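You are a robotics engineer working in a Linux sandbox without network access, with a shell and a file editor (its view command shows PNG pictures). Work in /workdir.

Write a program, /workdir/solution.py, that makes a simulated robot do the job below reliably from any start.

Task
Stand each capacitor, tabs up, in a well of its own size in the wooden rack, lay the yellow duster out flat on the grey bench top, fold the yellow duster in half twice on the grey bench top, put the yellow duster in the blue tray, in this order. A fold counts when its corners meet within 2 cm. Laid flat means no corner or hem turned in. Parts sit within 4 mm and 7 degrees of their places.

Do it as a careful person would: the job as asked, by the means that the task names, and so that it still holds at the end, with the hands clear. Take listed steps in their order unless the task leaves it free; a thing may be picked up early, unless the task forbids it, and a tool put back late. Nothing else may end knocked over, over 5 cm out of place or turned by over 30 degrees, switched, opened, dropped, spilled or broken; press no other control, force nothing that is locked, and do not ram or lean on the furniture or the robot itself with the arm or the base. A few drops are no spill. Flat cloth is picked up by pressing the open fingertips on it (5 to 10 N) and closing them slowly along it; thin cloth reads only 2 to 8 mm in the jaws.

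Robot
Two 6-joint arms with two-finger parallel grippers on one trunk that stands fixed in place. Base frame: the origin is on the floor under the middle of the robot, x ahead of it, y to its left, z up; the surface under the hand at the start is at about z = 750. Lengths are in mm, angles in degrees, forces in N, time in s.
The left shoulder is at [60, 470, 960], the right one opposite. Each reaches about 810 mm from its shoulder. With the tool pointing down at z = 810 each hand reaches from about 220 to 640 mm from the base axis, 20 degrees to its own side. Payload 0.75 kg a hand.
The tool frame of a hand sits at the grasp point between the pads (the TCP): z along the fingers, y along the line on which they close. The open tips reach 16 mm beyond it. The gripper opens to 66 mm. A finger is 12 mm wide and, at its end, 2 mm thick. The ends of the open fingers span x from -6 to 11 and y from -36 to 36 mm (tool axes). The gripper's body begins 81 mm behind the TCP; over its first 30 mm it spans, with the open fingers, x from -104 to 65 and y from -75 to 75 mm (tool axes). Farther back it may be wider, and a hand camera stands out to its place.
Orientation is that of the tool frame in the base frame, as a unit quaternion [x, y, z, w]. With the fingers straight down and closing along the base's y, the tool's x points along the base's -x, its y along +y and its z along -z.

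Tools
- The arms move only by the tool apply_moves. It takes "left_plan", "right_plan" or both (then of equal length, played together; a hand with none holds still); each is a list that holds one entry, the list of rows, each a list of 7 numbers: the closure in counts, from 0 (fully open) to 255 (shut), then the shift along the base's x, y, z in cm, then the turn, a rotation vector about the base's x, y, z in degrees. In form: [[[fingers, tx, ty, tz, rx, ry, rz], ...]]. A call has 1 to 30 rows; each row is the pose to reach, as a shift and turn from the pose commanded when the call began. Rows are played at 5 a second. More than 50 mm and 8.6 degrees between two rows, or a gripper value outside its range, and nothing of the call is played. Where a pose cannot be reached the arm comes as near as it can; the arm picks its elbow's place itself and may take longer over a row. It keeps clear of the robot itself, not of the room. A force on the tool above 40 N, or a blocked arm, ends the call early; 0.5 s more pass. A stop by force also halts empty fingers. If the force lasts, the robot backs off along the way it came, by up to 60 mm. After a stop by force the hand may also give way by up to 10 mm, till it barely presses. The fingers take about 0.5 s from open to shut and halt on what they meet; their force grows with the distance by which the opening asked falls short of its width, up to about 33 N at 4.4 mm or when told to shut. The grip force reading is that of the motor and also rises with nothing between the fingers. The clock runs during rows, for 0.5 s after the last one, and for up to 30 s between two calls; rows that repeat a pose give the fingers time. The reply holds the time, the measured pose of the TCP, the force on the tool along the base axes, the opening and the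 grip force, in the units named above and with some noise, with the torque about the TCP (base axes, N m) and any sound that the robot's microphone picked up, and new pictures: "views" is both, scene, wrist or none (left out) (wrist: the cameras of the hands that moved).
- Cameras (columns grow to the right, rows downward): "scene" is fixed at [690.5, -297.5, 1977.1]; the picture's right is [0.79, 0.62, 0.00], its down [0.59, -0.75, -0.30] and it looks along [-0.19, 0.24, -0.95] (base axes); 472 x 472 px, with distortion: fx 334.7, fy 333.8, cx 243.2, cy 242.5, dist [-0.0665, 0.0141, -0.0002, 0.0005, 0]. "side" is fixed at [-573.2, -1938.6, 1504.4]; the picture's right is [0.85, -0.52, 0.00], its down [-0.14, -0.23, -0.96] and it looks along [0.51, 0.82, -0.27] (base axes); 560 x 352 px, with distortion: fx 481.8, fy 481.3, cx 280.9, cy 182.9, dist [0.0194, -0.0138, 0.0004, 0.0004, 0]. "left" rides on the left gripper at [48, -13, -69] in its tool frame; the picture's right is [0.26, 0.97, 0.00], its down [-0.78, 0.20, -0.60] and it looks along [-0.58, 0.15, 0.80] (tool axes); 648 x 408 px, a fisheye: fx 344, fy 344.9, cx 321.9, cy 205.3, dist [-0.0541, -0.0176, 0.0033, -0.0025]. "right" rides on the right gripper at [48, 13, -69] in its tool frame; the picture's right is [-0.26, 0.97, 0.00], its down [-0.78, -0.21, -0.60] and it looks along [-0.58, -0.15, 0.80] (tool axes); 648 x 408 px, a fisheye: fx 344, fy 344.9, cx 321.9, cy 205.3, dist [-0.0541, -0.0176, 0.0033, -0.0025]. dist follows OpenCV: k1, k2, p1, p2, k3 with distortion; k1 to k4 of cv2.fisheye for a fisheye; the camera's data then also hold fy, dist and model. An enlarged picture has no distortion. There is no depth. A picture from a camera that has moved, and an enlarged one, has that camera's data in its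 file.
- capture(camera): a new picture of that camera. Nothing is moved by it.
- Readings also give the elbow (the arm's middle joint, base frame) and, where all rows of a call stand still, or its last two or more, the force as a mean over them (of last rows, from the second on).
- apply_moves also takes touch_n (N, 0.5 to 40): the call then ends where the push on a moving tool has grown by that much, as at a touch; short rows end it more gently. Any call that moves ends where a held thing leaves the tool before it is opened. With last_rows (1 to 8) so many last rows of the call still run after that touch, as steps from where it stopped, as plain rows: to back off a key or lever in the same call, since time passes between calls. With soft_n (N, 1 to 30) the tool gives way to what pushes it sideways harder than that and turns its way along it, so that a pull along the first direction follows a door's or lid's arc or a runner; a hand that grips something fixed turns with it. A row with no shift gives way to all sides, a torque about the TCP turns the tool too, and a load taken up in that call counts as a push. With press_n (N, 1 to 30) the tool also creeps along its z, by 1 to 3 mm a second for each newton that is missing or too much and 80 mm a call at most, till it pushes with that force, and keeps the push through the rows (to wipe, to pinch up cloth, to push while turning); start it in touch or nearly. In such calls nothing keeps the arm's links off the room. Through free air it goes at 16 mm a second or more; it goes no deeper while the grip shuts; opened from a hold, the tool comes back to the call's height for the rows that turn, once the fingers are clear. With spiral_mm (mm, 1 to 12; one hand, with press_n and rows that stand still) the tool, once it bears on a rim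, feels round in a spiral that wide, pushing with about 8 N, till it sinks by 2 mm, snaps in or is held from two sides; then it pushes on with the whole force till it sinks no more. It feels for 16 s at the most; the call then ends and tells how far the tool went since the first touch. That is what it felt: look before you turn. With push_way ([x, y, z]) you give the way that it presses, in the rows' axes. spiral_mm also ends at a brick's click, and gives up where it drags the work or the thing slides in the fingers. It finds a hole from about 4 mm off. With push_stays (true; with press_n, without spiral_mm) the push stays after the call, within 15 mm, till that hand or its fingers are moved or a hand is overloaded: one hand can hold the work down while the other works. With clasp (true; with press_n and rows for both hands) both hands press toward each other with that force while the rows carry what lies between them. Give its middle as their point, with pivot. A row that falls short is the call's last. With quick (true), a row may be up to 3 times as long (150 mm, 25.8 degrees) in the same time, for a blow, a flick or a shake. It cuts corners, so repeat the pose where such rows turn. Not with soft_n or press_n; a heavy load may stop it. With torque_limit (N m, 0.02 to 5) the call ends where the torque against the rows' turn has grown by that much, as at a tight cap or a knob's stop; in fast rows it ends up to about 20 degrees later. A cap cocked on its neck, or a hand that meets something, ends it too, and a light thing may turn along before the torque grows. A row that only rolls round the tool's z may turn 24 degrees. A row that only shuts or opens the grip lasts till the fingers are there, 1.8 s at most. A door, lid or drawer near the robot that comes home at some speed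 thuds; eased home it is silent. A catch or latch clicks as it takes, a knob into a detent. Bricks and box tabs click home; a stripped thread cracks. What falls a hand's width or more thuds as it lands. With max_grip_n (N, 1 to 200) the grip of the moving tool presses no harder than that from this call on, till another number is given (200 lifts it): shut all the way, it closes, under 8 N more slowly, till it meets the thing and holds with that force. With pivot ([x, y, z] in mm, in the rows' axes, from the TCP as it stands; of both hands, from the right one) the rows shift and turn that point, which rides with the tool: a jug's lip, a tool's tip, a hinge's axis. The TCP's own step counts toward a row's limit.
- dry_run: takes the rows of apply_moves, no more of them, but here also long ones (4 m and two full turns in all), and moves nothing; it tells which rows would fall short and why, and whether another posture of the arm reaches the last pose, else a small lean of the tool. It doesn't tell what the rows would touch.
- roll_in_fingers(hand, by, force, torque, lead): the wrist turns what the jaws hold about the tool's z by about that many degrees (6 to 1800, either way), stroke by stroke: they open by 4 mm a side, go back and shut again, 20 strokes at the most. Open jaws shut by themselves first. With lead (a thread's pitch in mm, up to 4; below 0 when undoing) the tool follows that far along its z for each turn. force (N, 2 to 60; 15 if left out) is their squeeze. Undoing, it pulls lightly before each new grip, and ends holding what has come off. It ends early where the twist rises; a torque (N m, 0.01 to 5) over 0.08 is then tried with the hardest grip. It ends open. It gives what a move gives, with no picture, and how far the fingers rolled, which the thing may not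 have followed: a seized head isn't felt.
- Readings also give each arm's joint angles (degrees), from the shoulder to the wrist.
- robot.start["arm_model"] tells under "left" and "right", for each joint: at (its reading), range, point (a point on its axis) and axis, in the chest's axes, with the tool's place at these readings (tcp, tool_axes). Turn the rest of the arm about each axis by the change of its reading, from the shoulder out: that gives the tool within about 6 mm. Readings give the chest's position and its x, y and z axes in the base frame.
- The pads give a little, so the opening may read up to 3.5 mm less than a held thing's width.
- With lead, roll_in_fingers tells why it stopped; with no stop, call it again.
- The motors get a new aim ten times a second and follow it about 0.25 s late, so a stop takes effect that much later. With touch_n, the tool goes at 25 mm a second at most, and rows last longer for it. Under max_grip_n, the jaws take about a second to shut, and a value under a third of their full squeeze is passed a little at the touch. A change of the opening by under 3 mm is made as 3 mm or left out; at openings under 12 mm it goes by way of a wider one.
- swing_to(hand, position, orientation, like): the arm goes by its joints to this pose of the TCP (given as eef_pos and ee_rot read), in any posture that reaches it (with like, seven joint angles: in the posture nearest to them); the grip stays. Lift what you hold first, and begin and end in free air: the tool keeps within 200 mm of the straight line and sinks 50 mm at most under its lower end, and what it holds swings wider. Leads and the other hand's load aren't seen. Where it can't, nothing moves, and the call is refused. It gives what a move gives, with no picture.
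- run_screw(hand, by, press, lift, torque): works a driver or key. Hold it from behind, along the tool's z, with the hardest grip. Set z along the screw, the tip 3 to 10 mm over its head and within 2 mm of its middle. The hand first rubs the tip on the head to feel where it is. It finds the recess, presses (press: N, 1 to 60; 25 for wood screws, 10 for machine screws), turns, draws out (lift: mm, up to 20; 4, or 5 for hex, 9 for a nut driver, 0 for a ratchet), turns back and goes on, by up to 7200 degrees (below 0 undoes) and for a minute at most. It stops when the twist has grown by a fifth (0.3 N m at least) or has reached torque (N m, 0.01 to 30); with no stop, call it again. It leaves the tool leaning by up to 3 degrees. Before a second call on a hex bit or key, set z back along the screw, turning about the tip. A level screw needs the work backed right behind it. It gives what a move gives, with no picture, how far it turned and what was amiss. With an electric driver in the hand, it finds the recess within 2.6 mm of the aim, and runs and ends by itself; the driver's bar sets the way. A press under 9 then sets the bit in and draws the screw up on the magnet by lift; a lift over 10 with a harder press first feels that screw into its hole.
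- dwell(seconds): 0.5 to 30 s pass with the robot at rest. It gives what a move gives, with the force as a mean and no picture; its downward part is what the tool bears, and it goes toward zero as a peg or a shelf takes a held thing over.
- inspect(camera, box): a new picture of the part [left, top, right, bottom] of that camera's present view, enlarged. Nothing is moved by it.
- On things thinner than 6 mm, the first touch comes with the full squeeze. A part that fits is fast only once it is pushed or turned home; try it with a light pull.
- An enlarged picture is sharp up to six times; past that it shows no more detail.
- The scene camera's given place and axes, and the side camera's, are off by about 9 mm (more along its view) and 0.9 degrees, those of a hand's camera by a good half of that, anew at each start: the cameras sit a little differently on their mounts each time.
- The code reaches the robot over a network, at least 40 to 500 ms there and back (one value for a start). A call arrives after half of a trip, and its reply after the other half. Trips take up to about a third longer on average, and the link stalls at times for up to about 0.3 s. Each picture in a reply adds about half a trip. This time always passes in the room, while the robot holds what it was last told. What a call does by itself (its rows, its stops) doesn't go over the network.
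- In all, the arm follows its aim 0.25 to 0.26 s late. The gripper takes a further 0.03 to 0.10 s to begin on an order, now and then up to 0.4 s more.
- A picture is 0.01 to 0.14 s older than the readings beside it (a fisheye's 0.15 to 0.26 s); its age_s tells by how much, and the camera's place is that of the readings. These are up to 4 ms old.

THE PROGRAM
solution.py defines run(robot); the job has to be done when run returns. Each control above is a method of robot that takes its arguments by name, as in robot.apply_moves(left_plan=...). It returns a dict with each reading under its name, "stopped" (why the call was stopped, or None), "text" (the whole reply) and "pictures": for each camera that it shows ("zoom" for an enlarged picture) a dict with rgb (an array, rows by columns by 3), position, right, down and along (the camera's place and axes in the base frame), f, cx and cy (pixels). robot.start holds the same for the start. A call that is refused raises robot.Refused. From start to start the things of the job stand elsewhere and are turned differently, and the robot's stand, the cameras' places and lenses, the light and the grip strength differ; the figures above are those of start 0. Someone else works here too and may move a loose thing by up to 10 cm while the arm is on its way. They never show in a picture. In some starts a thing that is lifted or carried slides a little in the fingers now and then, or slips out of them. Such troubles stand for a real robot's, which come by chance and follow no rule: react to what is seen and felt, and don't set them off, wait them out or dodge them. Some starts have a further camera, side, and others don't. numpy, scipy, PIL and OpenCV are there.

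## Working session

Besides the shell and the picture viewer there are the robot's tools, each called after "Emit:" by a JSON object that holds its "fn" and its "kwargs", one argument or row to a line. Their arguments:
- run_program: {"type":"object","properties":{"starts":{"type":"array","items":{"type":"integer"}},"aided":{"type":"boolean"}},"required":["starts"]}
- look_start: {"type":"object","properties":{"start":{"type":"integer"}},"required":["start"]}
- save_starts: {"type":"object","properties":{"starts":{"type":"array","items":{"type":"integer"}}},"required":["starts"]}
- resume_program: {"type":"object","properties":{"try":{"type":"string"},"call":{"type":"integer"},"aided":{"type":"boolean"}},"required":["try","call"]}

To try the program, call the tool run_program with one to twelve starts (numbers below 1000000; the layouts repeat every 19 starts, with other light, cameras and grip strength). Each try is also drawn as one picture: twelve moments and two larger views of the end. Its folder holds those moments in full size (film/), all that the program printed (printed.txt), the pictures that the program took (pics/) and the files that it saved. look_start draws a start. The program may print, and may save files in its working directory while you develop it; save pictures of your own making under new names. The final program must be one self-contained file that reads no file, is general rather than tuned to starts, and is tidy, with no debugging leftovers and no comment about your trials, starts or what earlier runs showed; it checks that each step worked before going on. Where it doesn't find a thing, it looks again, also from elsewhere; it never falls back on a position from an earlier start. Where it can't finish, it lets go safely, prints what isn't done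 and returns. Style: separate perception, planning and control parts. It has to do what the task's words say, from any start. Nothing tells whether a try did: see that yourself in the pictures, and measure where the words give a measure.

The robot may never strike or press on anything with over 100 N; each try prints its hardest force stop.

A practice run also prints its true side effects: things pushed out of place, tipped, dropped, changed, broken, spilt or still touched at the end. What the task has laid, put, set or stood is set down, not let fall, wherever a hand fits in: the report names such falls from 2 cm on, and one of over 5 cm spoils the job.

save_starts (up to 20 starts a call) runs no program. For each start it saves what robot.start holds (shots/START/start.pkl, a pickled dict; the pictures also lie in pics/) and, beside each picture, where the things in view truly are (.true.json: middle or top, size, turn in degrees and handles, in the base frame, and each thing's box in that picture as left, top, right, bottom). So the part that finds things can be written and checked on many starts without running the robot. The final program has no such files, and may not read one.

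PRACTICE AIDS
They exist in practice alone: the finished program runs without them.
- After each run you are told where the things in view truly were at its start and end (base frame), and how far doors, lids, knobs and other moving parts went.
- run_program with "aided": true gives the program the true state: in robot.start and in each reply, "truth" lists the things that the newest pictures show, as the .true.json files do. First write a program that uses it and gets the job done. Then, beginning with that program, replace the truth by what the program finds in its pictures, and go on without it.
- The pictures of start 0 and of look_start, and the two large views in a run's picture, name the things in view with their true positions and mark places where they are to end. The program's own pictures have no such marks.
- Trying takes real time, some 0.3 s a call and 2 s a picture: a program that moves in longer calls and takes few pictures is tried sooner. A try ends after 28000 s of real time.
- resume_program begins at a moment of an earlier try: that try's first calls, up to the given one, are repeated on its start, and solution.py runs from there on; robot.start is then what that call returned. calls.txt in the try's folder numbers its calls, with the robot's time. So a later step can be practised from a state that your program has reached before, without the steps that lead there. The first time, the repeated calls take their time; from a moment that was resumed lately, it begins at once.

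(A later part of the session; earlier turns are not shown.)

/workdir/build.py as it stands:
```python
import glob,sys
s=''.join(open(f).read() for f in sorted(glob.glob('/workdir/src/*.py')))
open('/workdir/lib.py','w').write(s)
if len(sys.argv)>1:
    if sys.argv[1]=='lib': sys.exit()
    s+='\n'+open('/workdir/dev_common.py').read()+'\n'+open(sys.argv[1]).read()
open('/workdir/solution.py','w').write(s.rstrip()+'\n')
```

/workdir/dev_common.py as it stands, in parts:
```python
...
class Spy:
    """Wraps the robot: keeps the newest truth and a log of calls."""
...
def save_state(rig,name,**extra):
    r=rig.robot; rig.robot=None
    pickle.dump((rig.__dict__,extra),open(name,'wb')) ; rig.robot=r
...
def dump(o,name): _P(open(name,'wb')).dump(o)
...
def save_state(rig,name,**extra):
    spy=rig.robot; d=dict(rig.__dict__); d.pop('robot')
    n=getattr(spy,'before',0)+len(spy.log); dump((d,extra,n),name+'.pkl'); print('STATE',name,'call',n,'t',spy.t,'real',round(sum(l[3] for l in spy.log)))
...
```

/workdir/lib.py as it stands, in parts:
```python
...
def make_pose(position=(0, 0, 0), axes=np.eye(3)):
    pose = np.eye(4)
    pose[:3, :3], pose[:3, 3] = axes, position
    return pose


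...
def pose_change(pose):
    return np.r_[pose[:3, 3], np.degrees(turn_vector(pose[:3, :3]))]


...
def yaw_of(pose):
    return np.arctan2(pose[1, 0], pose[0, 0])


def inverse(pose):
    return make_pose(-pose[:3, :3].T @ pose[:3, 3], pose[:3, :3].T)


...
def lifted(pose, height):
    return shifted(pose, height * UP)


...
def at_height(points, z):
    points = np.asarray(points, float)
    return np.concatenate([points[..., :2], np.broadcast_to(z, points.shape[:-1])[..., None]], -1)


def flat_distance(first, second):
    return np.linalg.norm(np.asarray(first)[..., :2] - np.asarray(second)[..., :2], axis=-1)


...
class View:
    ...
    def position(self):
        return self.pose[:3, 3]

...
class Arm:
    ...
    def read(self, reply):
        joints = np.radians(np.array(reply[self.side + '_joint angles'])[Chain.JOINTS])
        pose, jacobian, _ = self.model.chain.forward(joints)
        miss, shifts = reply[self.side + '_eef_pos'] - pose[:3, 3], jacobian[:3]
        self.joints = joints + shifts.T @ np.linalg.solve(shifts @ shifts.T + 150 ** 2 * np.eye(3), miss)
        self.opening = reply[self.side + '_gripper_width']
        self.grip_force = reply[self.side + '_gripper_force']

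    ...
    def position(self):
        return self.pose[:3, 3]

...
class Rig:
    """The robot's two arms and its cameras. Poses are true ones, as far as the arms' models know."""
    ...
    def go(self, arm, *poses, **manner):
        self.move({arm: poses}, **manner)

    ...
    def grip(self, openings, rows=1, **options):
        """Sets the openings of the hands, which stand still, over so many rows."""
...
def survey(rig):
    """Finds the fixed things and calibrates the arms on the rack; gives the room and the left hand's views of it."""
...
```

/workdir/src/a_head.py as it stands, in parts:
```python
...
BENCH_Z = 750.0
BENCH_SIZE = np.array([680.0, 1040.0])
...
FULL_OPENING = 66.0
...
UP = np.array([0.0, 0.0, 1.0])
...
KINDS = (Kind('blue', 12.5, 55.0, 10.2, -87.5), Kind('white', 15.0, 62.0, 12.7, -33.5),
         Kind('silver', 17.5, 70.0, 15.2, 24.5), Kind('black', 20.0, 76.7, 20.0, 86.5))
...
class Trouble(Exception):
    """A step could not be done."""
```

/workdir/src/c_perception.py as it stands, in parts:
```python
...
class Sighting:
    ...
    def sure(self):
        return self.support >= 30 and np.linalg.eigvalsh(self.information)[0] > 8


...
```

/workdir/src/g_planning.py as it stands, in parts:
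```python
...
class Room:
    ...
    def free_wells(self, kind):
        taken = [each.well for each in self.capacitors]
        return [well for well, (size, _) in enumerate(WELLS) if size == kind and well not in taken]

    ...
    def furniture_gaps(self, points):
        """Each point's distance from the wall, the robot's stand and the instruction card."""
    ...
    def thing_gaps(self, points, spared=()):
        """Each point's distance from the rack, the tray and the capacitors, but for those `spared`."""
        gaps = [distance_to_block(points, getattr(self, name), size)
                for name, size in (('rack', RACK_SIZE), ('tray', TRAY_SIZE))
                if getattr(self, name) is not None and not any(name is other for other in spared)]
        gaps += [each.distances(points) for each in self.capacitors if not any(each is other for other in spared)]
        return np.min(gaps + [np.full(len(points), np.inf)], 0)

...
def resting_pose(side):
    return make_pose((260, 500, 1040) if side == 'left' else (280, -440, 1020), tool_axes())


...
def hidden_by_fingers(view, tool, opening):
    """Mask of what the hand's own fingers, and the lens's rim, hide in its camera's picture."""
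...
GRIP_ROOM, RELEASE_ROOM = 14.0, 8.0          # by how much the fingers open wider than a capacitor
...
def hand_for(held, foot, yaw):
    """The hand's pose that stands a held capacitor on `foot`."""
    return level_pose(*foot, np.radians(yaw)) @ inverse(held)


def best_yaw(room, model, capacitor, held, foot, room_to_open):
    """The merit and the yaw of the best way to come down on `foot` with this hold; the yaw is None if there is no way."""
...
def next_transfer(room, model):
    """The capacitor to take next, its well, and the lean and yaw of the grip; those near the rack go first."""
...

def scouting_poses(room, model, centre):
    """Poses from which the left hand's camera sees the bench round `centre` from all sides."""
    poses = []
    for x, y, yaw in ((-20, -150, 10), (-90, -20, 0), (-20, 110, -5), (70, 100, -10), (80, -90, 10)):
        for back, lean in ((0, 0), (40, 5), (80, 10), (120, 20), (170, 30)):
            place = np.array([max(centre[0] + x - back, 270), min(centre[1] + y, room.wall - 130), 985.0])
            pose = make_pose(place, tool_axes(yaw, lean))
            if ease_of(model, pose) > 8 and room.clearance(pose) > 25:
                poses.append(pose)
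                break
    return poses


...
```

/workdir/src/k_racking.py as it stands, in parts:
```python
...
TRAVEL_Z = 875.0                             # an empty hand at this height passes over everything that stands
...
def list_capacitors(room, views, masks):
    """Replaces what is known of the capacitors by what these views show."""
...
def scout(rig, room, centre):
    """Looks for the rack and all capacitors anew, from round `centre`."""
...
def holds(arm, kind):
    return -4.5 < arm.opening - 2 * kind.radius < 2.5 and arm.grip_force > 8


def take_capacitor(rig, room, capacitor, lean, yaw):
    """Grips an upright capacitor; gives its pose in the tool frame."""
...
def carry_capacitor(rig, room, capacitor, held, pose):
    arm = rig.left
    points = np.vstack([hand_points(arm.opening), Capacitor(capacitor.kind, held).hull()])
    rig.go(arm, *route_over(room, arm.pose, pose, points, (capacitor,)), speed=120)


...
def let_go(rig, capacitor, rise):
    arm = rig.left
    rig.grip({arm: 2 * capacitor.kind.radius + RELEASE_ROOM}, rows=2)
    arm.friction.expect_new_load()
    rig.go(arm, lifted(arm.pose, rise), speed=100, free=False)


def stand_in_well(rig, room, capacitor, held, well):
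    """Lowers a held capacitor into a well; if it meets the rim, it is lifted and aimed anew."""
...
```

View /workdir/v/a.png

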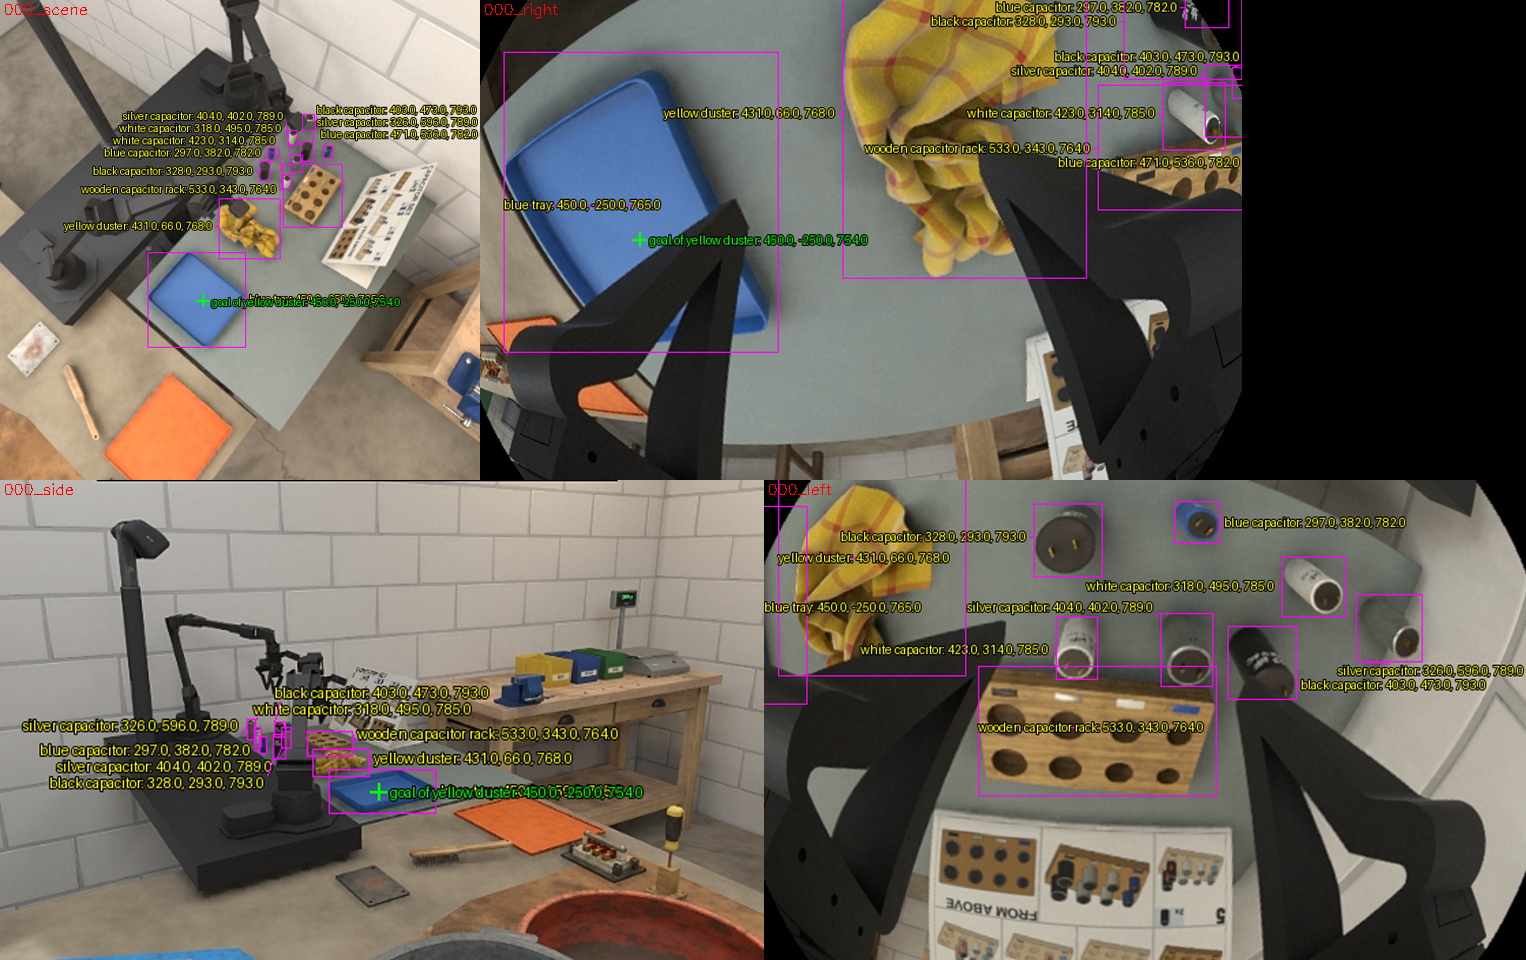

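```bash
cd /workdir && python3 - <<'E'
import re
p='src/c_perception.py'; s=open(p).read()
s=s.replace("return self.support >= 30 and np.linalg.eigvalsh(self.information)[0] > 8","return self.support >= 28 and np.linalg.eigvalsh(self.information)[0] > 3")
open(p,'w').write(s)
p='src/k_racking.py'; s=open(p).read()
s+='''

def set_capacitor_down(rig, room, capacitor, held):
    """Stands a held capacitor on the nearest free part of the bench."""
    arm = rig.left
    for foot in free_spots(room, capacitor, arm.position):
        _, yaw = best_yaw(room, arm.model, capacitor, held, foot, RELEASE_ROOM)
        if yaw is not None:
            carry_capacitor(rig, room, capacitor, held, hand_for(held, foot + 12 * UP, yaw))
            rig.go(arm, hand_for(held, foot - 1.5 * UP, yaw), speed=25, free=False)
            capacitor.pose = make_pose(foot)
            return let_go(rig, capacitor, 50)


def back_off(rig, arm):
    """Takes an empty hand straight up, clear of the things on the bench."""
    rig.grip({arm: min(FULL_OPENING, arm.opening + RELEASE_ROOM)})
    rig.go(arm, lifted(arm.pose, max(0.0, TRAVEL_Z - arm.position[2])), speed=80, free=False)


def move_capacitor(rig, room, capacitor, well, lean, yaw):
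    """Takes one capacitor to its well; if that fails, the hand ends empty and clear, and the trouble is passed on."""
    arm, held = rig.left, None
    try:
        held = take_capacitor(rig, room, capacitor, lean, yaw)
        stand_in_well(rig, room, capacitor, held, well)
    except Trouble:
        if held is not None and holds(arm, capacitor.kind):
            set_capacitor_down(rig, room, capacitor, held)
        back_off(rig, arm)
        raise


def rack_capacitors(rig, room, views):
    """Stands all capacitors in their wells, and sees that they are there."""
    arm, setbacks = rig.left, 0
    list_capacitors(room, views, [hidden_by_fingers(view, view.pose @ inverse(arm.model.seat), FULL_OPENING) for view in views])
    while setbacks < 10:
        transfer = next_transfer(room, arm.model)
        if transfer is None:
            scout(rig, room, room.rack[:3, 3] - (60 + 100 * (setbacks % 2), 0, 0))
            if not any(room.free_wells(kind) for kind in KINDS):
                return
            setbacks += 1
            continue
        try:
            move_capacitor(rig, room, *transfer)
        except Trouble as trouble:
            print(f'Looking again: {trouble}.')
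            setbacks += 1
            scout(rig, room, (arm.position + room.rack[:3, 3]) / 2)
    raise Trouble('not all capacitors are in their wells')
'''
open(p,'w').write(s)
p='src/g_planning.py'; s=open(p).read()
s=s.replace('''def scouting_poses(''','''def free_spots(room, capacitor, near):
    """Places on the bench where a capacitor can stand with room round it, the nearest first."""
    front = room.bench[0, 3] - BENCH_SIZE[0] / 2
    spots = at_height(np.array(list(itertools.product(np.arange(front + 45, 560, 20), np.arange(280, room.wall - 90, 20)))), BENCH_Z)
    spots = spots[np.minimum(room.thing_gaps(spots + 20 * UP, (capacitor,)), room.furniture_gaps(spots)) > capacitor.kind.radius + 25]
    return spots[np.argsort(flat_distance(spots, near))]


def scouting_poses(''')
open(p,'w').write(s)
E
cat > dev_caps.py <<'E'
def trace(*names):
    for n in names:
        def mk(f,n):
            def g(*a,**k):
                try: r=f(*a,**k)
                except Trouble as e:
                    print(' ',n,'TROUBLE',e,'call',len(SPY.log),'t',SPY.t); raise
                print(' ',n,'call',len(SPY.log),'t',SPY.t,FMT.get(n,lambda r,a:'')(r,a)); return r
            return g
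        globals()[n]=mk(globals()[n],n)
LOOKS=[]
def _lah(r,a):
    rig,room,cap,held=a[:4]
    return f'{cap.kind.name} dheld {pose_change(inverse(held)@r[0])} seen {r[1]} rack {room.rack[:2,3]} {np.degrees(yaw_of(room.rack)):.1f} op {rig.left.opening}'
FMT={'look_at_hold':_lah,'sight_standing':lambda r,a:f'{a[2].kind.name} {a[2].foot} -> {r}',
 'list_capacitors':lambda r,a:[(c.kind.name,c.foot[:2].round().tolist(),c.well) for c in a[0].capacitors],
 'next_transfer':lambda r,a:r and (r[0].kind.name,)+tuple(r[1:])}
trace('look_at_hold','sight_standing','list_capacitors','next_transfer','stand_in_well','scout','find_rack_again')
_fh=find_held
def find_held(view,kind,tool,held,hidden):
    r=_fh(view,kind,tool,held,hidden); v=copy.copy(view); v.rgb=np.clip(v.rgb,0,255).astype(np.uint8); LOOKS.append((v,kind.name,tool,held,r,SPY.all)); return r
def run(robot):
    global SPY
    SPY=Spy(robot); rig=Rig(SPY)
    room,views=survey(rig)
    save_state(rig,'surveyed',room=room,views=views)
    try: rack_capacitors(rig,room,views)
    except Trouble as e: print('GAVE UP',e)
    rig.go(rig.left,lifted(rig.left.pose,40),resting_pose('left'))
    save_state(rig,'racked',room=room); dump(LOOKS,'looks.pkl')
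E
python3 build.py dev_caps.py && python3 -c "import solution"
```

```text
(no output)
```

Emit:
{"fn": "run_program", "kwargs": {
  "starts": [0,1,4,7],
  "aided": true
}}

```text
start 0: the program crashed; ended at 607 s after 312 calls; force stops 0; side effects: none; picture: runs/011_start0/film.png
truly, at the start (base frame, mm): wooden capacitor rack middle [533.0, 343.0, 764.0], turned -85.0 degrees; blue capacitor middle [297.0, 382.0, 782.0], turned -116.0 degrees; blue capacitor middle [471.0, 536.0, 782.0], turned -70.0 degrees; white capacitor middle [423.0, 314.0, 785.0], turned -107.0 degrees; white capacitor middle [318.0, 495.0, 785.0], turned -59.0 degrees; silver capacitor middle [326.0, 596.0, 789.0], turned -101.0 degrees; silver capacitor middle [404.0, 402.0, 789.0], turned -102.0 degrees; black capacitor middle [403.0, 473.0, 793.0], turned -70.0 degrees; black capacitor middle [328.0, 293.0, 793.0], turned -62.0 degrees; yellow duster middle [431.0, 66.0, 768.0], its own corners [[517.0, 90.0, 751.0], [569.0, 37.0, 763.0], [298.0, 75.0, 752.0], [399.0, 164.0, 751.0]], 26% lying open; grey bench top top [600.0, 115.0, 750.0], turned 90.0 degrees; duster tray top [450.0, -250.0, 754.0], turned -90.0 degrees; blue tray middle [450.0, -250.0, 765.0], turned -90.0 degrees
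truly, at the end (base frame, mm): wooden capacitor rack middle [533.0, 343.0, 764.0], turned -85.0 degrees; blue capacitor middle [297.0, 382.0, 782.0], turned -116.0 degrees; blue capacitor middle [471.0, 536.0, 782.0], turned -70.0 degrees; white capacitor middle [567.0, 379.0, 793.0], turned -103.0 degrees; white capacitor middle [318.0, 495.0, 785.0], turned -59.0 degrees; silver capacitor middle [326.0, 596.0, 789.0], turned -101.0 degrees; silver capacitor middle [572.0, 322.0, 797.0], turned -102.0 degrees; black capacitor middle [426.0, 276.0, 793.0], turned -84.0 degrees; black capacitor middle [328.0, 293.0, 793.0], turned -62.0 degrees; yellow duster middle [431.0, 66.0, 768.0], its own corners [[517.0, 90.0, 751.0], [569.0, 37.0, 763.0], [298.0, 75.0, 752.0], [399.0, 164.0, 751.0]], 26% lying open; grey bench top top [600.0, 115.0, 750.0], turned 90.0 degrees; duster tray top [450.0, -250.0, 754.0], turned -90.0 degrees; leaflet middle [790.0, 363.0, 883.0], turned -83.0 degrees; blue tray middle [450.0, -250.0, 765.0], turned -90.0 degrees; wire brush middle [380.0, -750.0, 770.0], turned 160.0 degrees; steel motor plate middle [120.0, -750.0, 753.0], turned 90.0 degrees
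 [326.0, 600.0], None), ('black', [754.0, 295.0], None)]
  scout call 264 t 512.2 
  next_transfer call 264 t 512.2 ('black', 6, 0.0, np.float64(-10.0))
  sight_standing call 266 t 517.6 black [ 428.   281.5  750. ] -> [ 427.94  281.31  749.88]
  look_at_hold call 272 t 529.3 black dheld [ 18.73   0.31  -0.31   0.1  -14.78   0.  ] seen True rack [ 536.18  349.01] -84.9 op 38.0
  stand_in_well TROUBLE the left arm does not reach [ 581.  265.  854.] call 272 t 529.3
Looking again: the left arm does not reach [ 581.  265.  854.].
  list_capacitors call 288 t 558.6 [('white', [570.0, 385.0], 2), ('silver', [575.0, 327.0], 4), ('black', [430.0, 280.0], None), ('blue', [472.0, 542.0], None), ('white', [318.0, 499.0], None), ('silver', [326.0, 601.0], None), ('black', [754.0, 296.0], None)]
  scout call 288 t 558.6 
  next_transfer call 288 t 558.6 ('black', 6, 0.0, np.float64(-10.0))
  sight_standing call 290 t 564.3 black [ 429.5  280.   750. ] -> [ 428.75  279.83  749.91]
  look_at_hold call 296 t 576.3 black dheld [ 18.87   0.31   3.13   0.18 -17.99   0.  ] seen True rack [ 536.32  348.73] -84.9 op 38.0
  stand_in_well TROUBLE the left arm does not reach [ 581.  265.  854.] call 296 t 576.3
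Looking again: the left arm does not reach [ 581.  265.  854.].
  list_capacitors call 312 t 605.9 [('white', [570.0, 385.0], 2), ('silver', [575.0, 327.0], 4), ('black', [430.0, 280.0], None), ('blue', [473.0, 542.0], None), ('white', [318.0, 499.0], None), ('silver', [328.0, 601.0], None), ('black', [754.0, 295.0], None)]
  scout call 312 t 605.9 
GAVE UP not all capacitors are in their wells
Traceback (most recent call last):
  File "solution.py", line 1703, in run
    rig.go(rig.left,lifted(rig.left.pose,40),resting_pose('left'))
    ~~~~~~^^^^^^^^^^^^^^^^^^^^^^^^^^^^^^^^^^^^^^^^^^^^^^^^^^^^^^^^
  File "solution.py", line 1305, in go
    self.move({arm: poses}, **manner)
    ~~~~~~~~~^^^^^^^^^^^^^^^^^^^^^^^^
  File "solution.py", line 1290, in move
    tracks = [arm.joints_along(poses) for arm, poses in zip(arms, timed)]
              ~~~~~~~~~~~~~~~~^^^^^^^
  File "solution.py", line 1185, in joints_along
    raise Trouble(f'the {self.side} arm does not reach {np.round(pose[:3, 3])}')
<run_path>.Trouble: the left arm does not reach [  564.   224.  1009.]

start 1: the program ran to its end; ended at 673 s after 429 calls; force stops 0; side effects: none; picture: runs/011_start1/film.png
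truly, at the start (base frame, mm): wooden capacitor rack middle [519.0, 316.0, 764.0], turned -86.0 degrees; blue capacitor middle [372.0, 293.0, 782.0], turned -69.0 degrees; blue capacitor middle [309.0, 418.0, 782.0], turned -52.0 degrees; white capacitor middle [394.0, 191.0, 785.0], turned -83.0 degrees; white capacitor middle [328.0, 498.0, 785.0], turned -104.0 degrees; silver capacitor middle [347.0, 572.0, 789.0], turned -108.0 degrees; silver capacitor middle [380.0, 386.0, 789.0], turned -75.0 degrees; black capacitor middle [495.0, 546.0, 793.0], turned -108.0 degrees; black capacitor middle [304.0, 315.0, 793.0], turned -78.0 degrees; yellow duster middle [431.0, 66.0, 768.0], its own corners [[517.0, 90.0, 751.0], [569.0, 37.0, 763.0], [298.0, 75.0, 752.0], [399.0, 164.0, 751.0]], 26% lying open; grey bench top top [600.0, 115.0, 750.0], turned 90.0 degrees; duster tray top [450.0, -250.0, 754.0], turned -90.0 degrees; blue tray middle [450.0, -250.0, 765.0], turned -90.0 degrees
truly, at the end (base frame, mm): wooden capacitor rack middle [519.0, 317.0, 764.0], turned -86.0 degrees; blue capacitor middle [549.0, 407.0, 790.0], turned -59.0 degrees; blue capacitor middle [491.0, 403.0, 790.0], turned -42.0 degrees; white capacitor middle [553.0, 353.0, 793.0], turned -63.0 degrees; white capacitor middle [494.0, 349.0, 793.0], turned -115.0 degrees; silver capacitor middle [359.0, 299.0, 789.0], turned -160.0 degrees; silver capacitor middle [557.0, 295.0, 797.0], turned -75.0 degrees; black capacitor middle [503.0, 229.0, 801.0], turned -117.0 degrees; black capacitor middle [562.0, 233.0, 801.0], turned -67.0 degrees; yellow duster middle [431.0, 66.0, 768.0], its own corners [[517.0, 90.0, 751.0], [569.0, 37.0, 763.0], [298.0, 75.0, 752.0], [399.0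, 164.0, 751.0]], 26% lying open; grey bench top top [600.0, 115.0, 750.0], turned 90.0 degrees; duster tray top [450.0, -250.0, 754.0], turned -90.0 degrees; blue tray middle [450.0, -250.0, 765.0], turned -90.0 degrees; wire brush middle [380.0, -750.0, 770.0], turned 160.0 degrees; steel motor plate middle [120.0, -750.0, 753.0], turned 90.0 degrees
0, 230.0], 7), ('silver', [368.0, 300.0], None)]
  scout call 369 t 576.3 
  next_transfer call 369 t 576.3 ('silver', 5, 0.0, np.float64(-10.0))
  sight_standing call 371 t 581.1 silver [ 368.   299.5  750. ] -> [ 368.14  299.74  750.09]
  look_at_hold call 376 t 589.1 silver dheld [ 0.84 -0.53  0.81 -0.38 -1.14 -0.  ] seen False rack [ 529.14  318.31] -85.7 op 33.7
  look_at_hold call 378 t 591.5 silver dheld [ 0.19  0.12  0.31  0.15 -0.32 -0.01] seen False rack [ 529.14  318.31] -85.7 op 33.7
  look_at_hold call 380 t 594.1 silver dheld [-0.   -0.07  0.19 -0.03 -0.1   0.  ] seen False rack [ 529.14  318.31] -85.7 op 33.7
  look_at_hold call 382 t 596.7 silver dheld [ 0.07  0.02  0.1   0.02 -0.1  -0.  ] seen False rack [ 529.14  318.31] -85.7 op 33.7
  find_rack_again TROUBLE the rack is not to be seen call 382 t 596.7
  stand_in_well TROUBLE the rack is not to be seen call 382 t 596.7
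Looking again: the rack is not to be seen.
  list_capacitors call 398 t 620.5 [('blue', [558.0, 408.0], 0), ('blue', [500.0, 403.0], 1), ('white', [562.0, 354.0], 2), ('white', [504.0, 349.0], 3), ('silver', [566.0, 296.0], 4), ('black', [571.0, 234.0], 6), ('black', [513.0, 230.0], 7), ('silver', [370.0, 300.0], None)]
  scout call 398 t 620.5 
  next_transfer call 398 t 620.5 ('silver', 5, 0.0, np.float64(-10.0))
  sight_standing call 400 t 625.6 silver [ 369.5  299.5  750. ] -> [ 369.61  298.62  750.08]
  look_at_hold call 406 t 635.1 silver dheld [ 0.63 -0.11  0.52 -0.14 -0.62 -0.  ] seen False rack [ 529.   317.8] -85.6 op 33.7
  look_at_hold call 408 t 637.6 silver dheld [ 0.27 -0.05  0.41  0.1  -0.92 -0.  ] seen False rack [ 529.   317.8] -85.6 op 33.7
  look_at_hold call 410 t 640.2 silver dheld [-0.07 -0.15  0.45 -0.04 -0.22  0.  ] seen False rack [ 529.   317.8] -85.6 op 33.7
  look_at_hold call 412 t 642.8 silver dheld [ 0.02  0.02  0.24  0.04 -0.14 -0.  ] seen False rack [ 529.   317.8] -85.6 op 33.7
  find_rack_again TROUBLE the rack is not to be seen call 412 t 642.8
  stand_in_well TROUBLE the rack is not to be seen call 412 t 642.8
Looking again: the rack is not to be seen.
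  list_capacitors call 428 t 666.4 [('blue', [558.0, 408.0], 0), ('blue', [500.0, 403.0], 1), ('white', [562.0, 354.0], 2), ('white', [504.0, 350.0], 3), ('silver', [566.0, 296.0], 4), ('black', [571.0, 234.0], 6), ('black', [513.0, 230.0], 7), ('silver', [368.0, 300.0], None)]
  scout call 428 t 666.4 
GAVE UP not all capacitors are in their wells
STATE racked call 429 t 673.0 real 601

start 4: the program crashed; ended at 206 s after 153 calls; force stops 0; side effects: none; picture: runs/011_start4/film.png
truly, at the start (base frame, mm): wooden capacitor rack middle [592.0, 443.0, 764.0], turned -109.0 degrees; blue capacitor middle [464.0, 357.0, 782.0], turned -85.0 degrees; blue capacitor middle [425.0, 556.0, 782.0], turned -105.0 degrees; white capacitor middle [538.0, 246.0, 785.0], turned -58.0 degrees; white capacitor middle [292.0, 479.0, 785.0], turned -106.0 degrees; silver capacitor middle [343.0, 559.0, 789.0], turned -96.0 degrees; silver capacitor middle [393.0, 395.0, 789.0], turned -127.0 degrees; black capacitor middle [407.0, 467.0, 793.0], turned -75.0 degrees; black capacitor middle [298.0, 262.0, 793.0], turned -104.0 degrees; yellow duster middle [431.0, 66.0, 768.0], its own corners [[517.0, 90.0, 751.0], [569.0, 37.0, 763.0], [298.0, 75.0, 752.0], [399.0, 164.0, 751.0]], 26% lying open; grey bench top top [600.0, 115.0, 750.0], turned 90.0 degrees; duster tray top [450.0, -250.0, 754.0], turned -90.0 degrees; blue tray middle [450.0, -250.0, 765.0], turned -90.0 degrees
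truly, at the end (base frame, mm): wooden capacitor rack middle [592.0, 443.0, 764.0], turned -109.0 degrees; blue capacitor middle [464.0, 357.0, 782.0], turned -85.0 degrees; blue capacitor middle [425.0, 556.0, 782.0], turned -105.0 degrees; white capacitor middle [538.0, 246.0, 785.0], turned -58.0 degrees; white capacitor middle [292.0, 479.0, 785.0], turned -106.0 degrees; silver capacitor middle [343.0, 559.0, 789.0], turned -96.0 degrees; silver capacitor middle [393.0, 395.0, 789.0], turned -127.0 degrees; black capacitor middle [407.0, 467.0, 793.0], turned -75.0 degrees; black capacitor middle [298.0, 262.0, 793.0], turned -104.0 degrees; yellow duster middle [431.0, 66.0, 768.0], its own corners [[517.0, 90.0, 751.0], [569.0, 37.0, 763.0], [298.0, 75.0, 752.0], [399.0, 164.0, 751.0]], 26% lying open; grey bench top top [600.0, 115.0, 750.0], turned 90.0 degrees; duster tray top [450.0, -250.0, 754.0], turned -90.0 degrees; blue tray middle [450.0, -250.0, 765.0], turned -90.0 degrees; wire brush middle [380.0, -750.0, 770.0], turned 160.0 degrees; steel motor plate middle [120.0, -750.0, 753.0], turned 90.0 degrees
Traceback (most recent call last):
  File "solution.py", line 1699, in run
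    room,views=survey(rig)
               ~~~~~~^^^^^
  File "solution.py", line 1418, in survey
    raise Trouble('the cameras do not agree on the rack')
<run_path>.Trouble: the cameras do not agree on the rack

start 7: the program crashed; ended at 645 s after 419 calls; force stops 0; side effects: none; picture: runs/011_start7/film.png
truly, at the start (base frame, mm): wooden capacitor rack middle [582.0, 376.0, 764.0], turned -111.0 degrees; blue capacitor middle [306.0, 401.0, 782.0], turned -99.0 degrees; blue capacitor middle [294.0, 497.0, 782.0], turned -117.0 degrees; white capacitor middle [402.0, 238.0, 785.0], turned -59.0 degrees; white capacitor middle [445.0, 418.0, 785.0], turned -103.0 degrees; silver capacitor middle [353.0, 526.0, 789.0], turned -109.0 degrees; silver capacitor middle [323.0, 346.0, 789.0], turned -93.0 degrees; black capacitor middle [516.0, 554.0, 793.0], turned -112.0 degrees; black capacitor middle [335.0, 220.0, 793.0], turned -116.0 degrees; yellow duster middle [431.0, 66.0, 768.0], its own corners [[517.0, 90.0, 751.0], [569.0, 37.0, 763.0], [298.0, 75.0, 752.0], [399.0, 164.0, 751.0]], 26% lying open; grey bench top top [600.0, 115.0, 750.0], turned 90.0 degrees; duster tray top [450.0, -250.0, 754.0], turned -90.0 degrees; blue tray middle [450.0, -250.0, 765.0], turned -90.0 degrees
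truly, at the end (base frame, mm): wooden capacitor rack middle [582.0, 376.0, 764.0], turned -111.0 degrees; blue capacitor middle [594.0, 465.0, 790.0], turned -114.0 degrees; blue capacitor middle [647.0, 445.0, 790.0], turned 104.0 degrees; white capacitor middle [574.0, 416.0, 793.0], turned -39.0 degrees; white capacitor middle [629.0, 395.0, 793.0], turned -103.0 degrees; silver capacitor middle [608.0, 341.0, 797.0], turned -129.0 degrees; silver capacitor middle [552.0, 361.0, 797.0], turned -92.0 degrees; black capacitor middle [585.0, 282.0, 801.0], turned -119.0 degrees; black capacitor middle [395.0, 319.0, 793.0], turned -107.0 degrees; yellow duster middle [431.0, 66.0, 768.0], its own corners [[517.0, 90.0, 751.0], [569.0, 37.0, 763.0], [298.0, 75.0, 752.0], [399.0, 164.0, 751.0]], 26% lying open; grey bench top top [600.0, 115.0, 750.0], turned 90.0 degrees; duster tray top [450.0, -250.0, 754.0], turned -90.0 degrees; leaflet middle [808.0, 301.0, 883.0], turned -90.0 degrees; blue tray middle [450.0, -250.0, 765.0], turned -90.0 degrees; wire brush middle [380.0, -750.0, 770.0], turned 160.0 degrees; steel motor plate middle [120.0, -750.0, 753.0], turned 90.0 degrees
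 not to be seen call 373 t 576.4
Looking again: the rack is not to be seen.
  list_capacitors call 389 t 598.9 [('blue', [648.0, 408.0], 0), ('blue', [595.0, 433.0], 1), ('white', [625.0, 359.0], 2), ('white', [573.0, 384.0], 3), ('silver', [601.0, 307.0], 4), ('silver', [548.0, 331.0], 5), ('black', [575.0, 251.0], 6), ('black', [386.0, 319.0], None)]
  scout call 389 t 598.9 
  next_transfer call 389 t 598.9 ('black', 7, 0.0, np.float64(-10.0))
  sight_standing call 391 t 604.3 black [ 386.  319.  750.] -> [ 386.24  319.52  749.74]
  look_at_hold call 397 t 613.4 black dheld [ 15.56   0.34  -0.44   0.14 -12.9    0.  ] seen False rack [ 579.05  343.97] -114.9 op 38.4
  look_at_hold call 399 t 616.5 black dheld [-15.36  -0.24   3.39  -0.54  13.92   0.09] seen False rack [ 579.05  343.97] -114.9 op 38.4
  look_at_hold call 401 t 619.0 black dheld [ 0.03 -0.17 -0.12 -0.19 -0.03 -0.  ] seen False rack [ 579.05  343.97] -114.9 op 38.4
  look_at_hold call 403 t 621.5 black dheld [ 0.03  0.1  -0.1   0.03  0.01  0.  ] seen False rack [ 579.05  343.97] -114.9 op 38.4
  find_rack_again TROUBLE the rack is not to be seen call 403 t 621.5
  stand_in_well TROUBLE the rack is not to be seen call 403 t 621.5
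Looking again: the rack is not to be seen.
  list_capacitors call 419 t 644.5 [('blue', [648.0, 408.0], 0), ('blue', [595.0, 433.0], 1), ('white', [625.0, 359.0], 2), ('white', [573.0, 384.0], 3), ('silver', [601.0, 307.0], 4), ('silver', [548.0, 331.0], 5), ('black', [575.0, 251.0], 6), ('black', [388.0, 298.0], None)]
  scout call 419 t 644.5 
GAVE UP not all capacitors are in their wells
Traceback (most recent call last):
  File "solution.py", line 1703, in run
    rig.go(rig.left,lifted(rig.left.pose,40),resting_pose('left'))
    ~~~~~~^^^^^^^^^^^^^^^^^^^^^^^^^^^^^^^^^^^^^^^^^^^^^^^^^^^^^^^^
  File "solution.py", line 1305, in go
    self.move({arm: poses}, **manner)
    ~~~~~~~~~^^^^^^^^^^^^^^^^^^^^^^^^
  File "solution.py", line 1290, in move
    tracks = [arm.joints_along(poses) for arm, poses in zip(arms, timed)]
              ~~~~~~~~~~~~~~~~^^^^^^^
  File "solution.py", line 1185, in joints_along
    raise Trouble(f'the {self.side} arm does not reach {np.round(pose[:3, 3])}')
<run_path>.Trouble: the left arm does not reach [ 565.  232.  990.]
```

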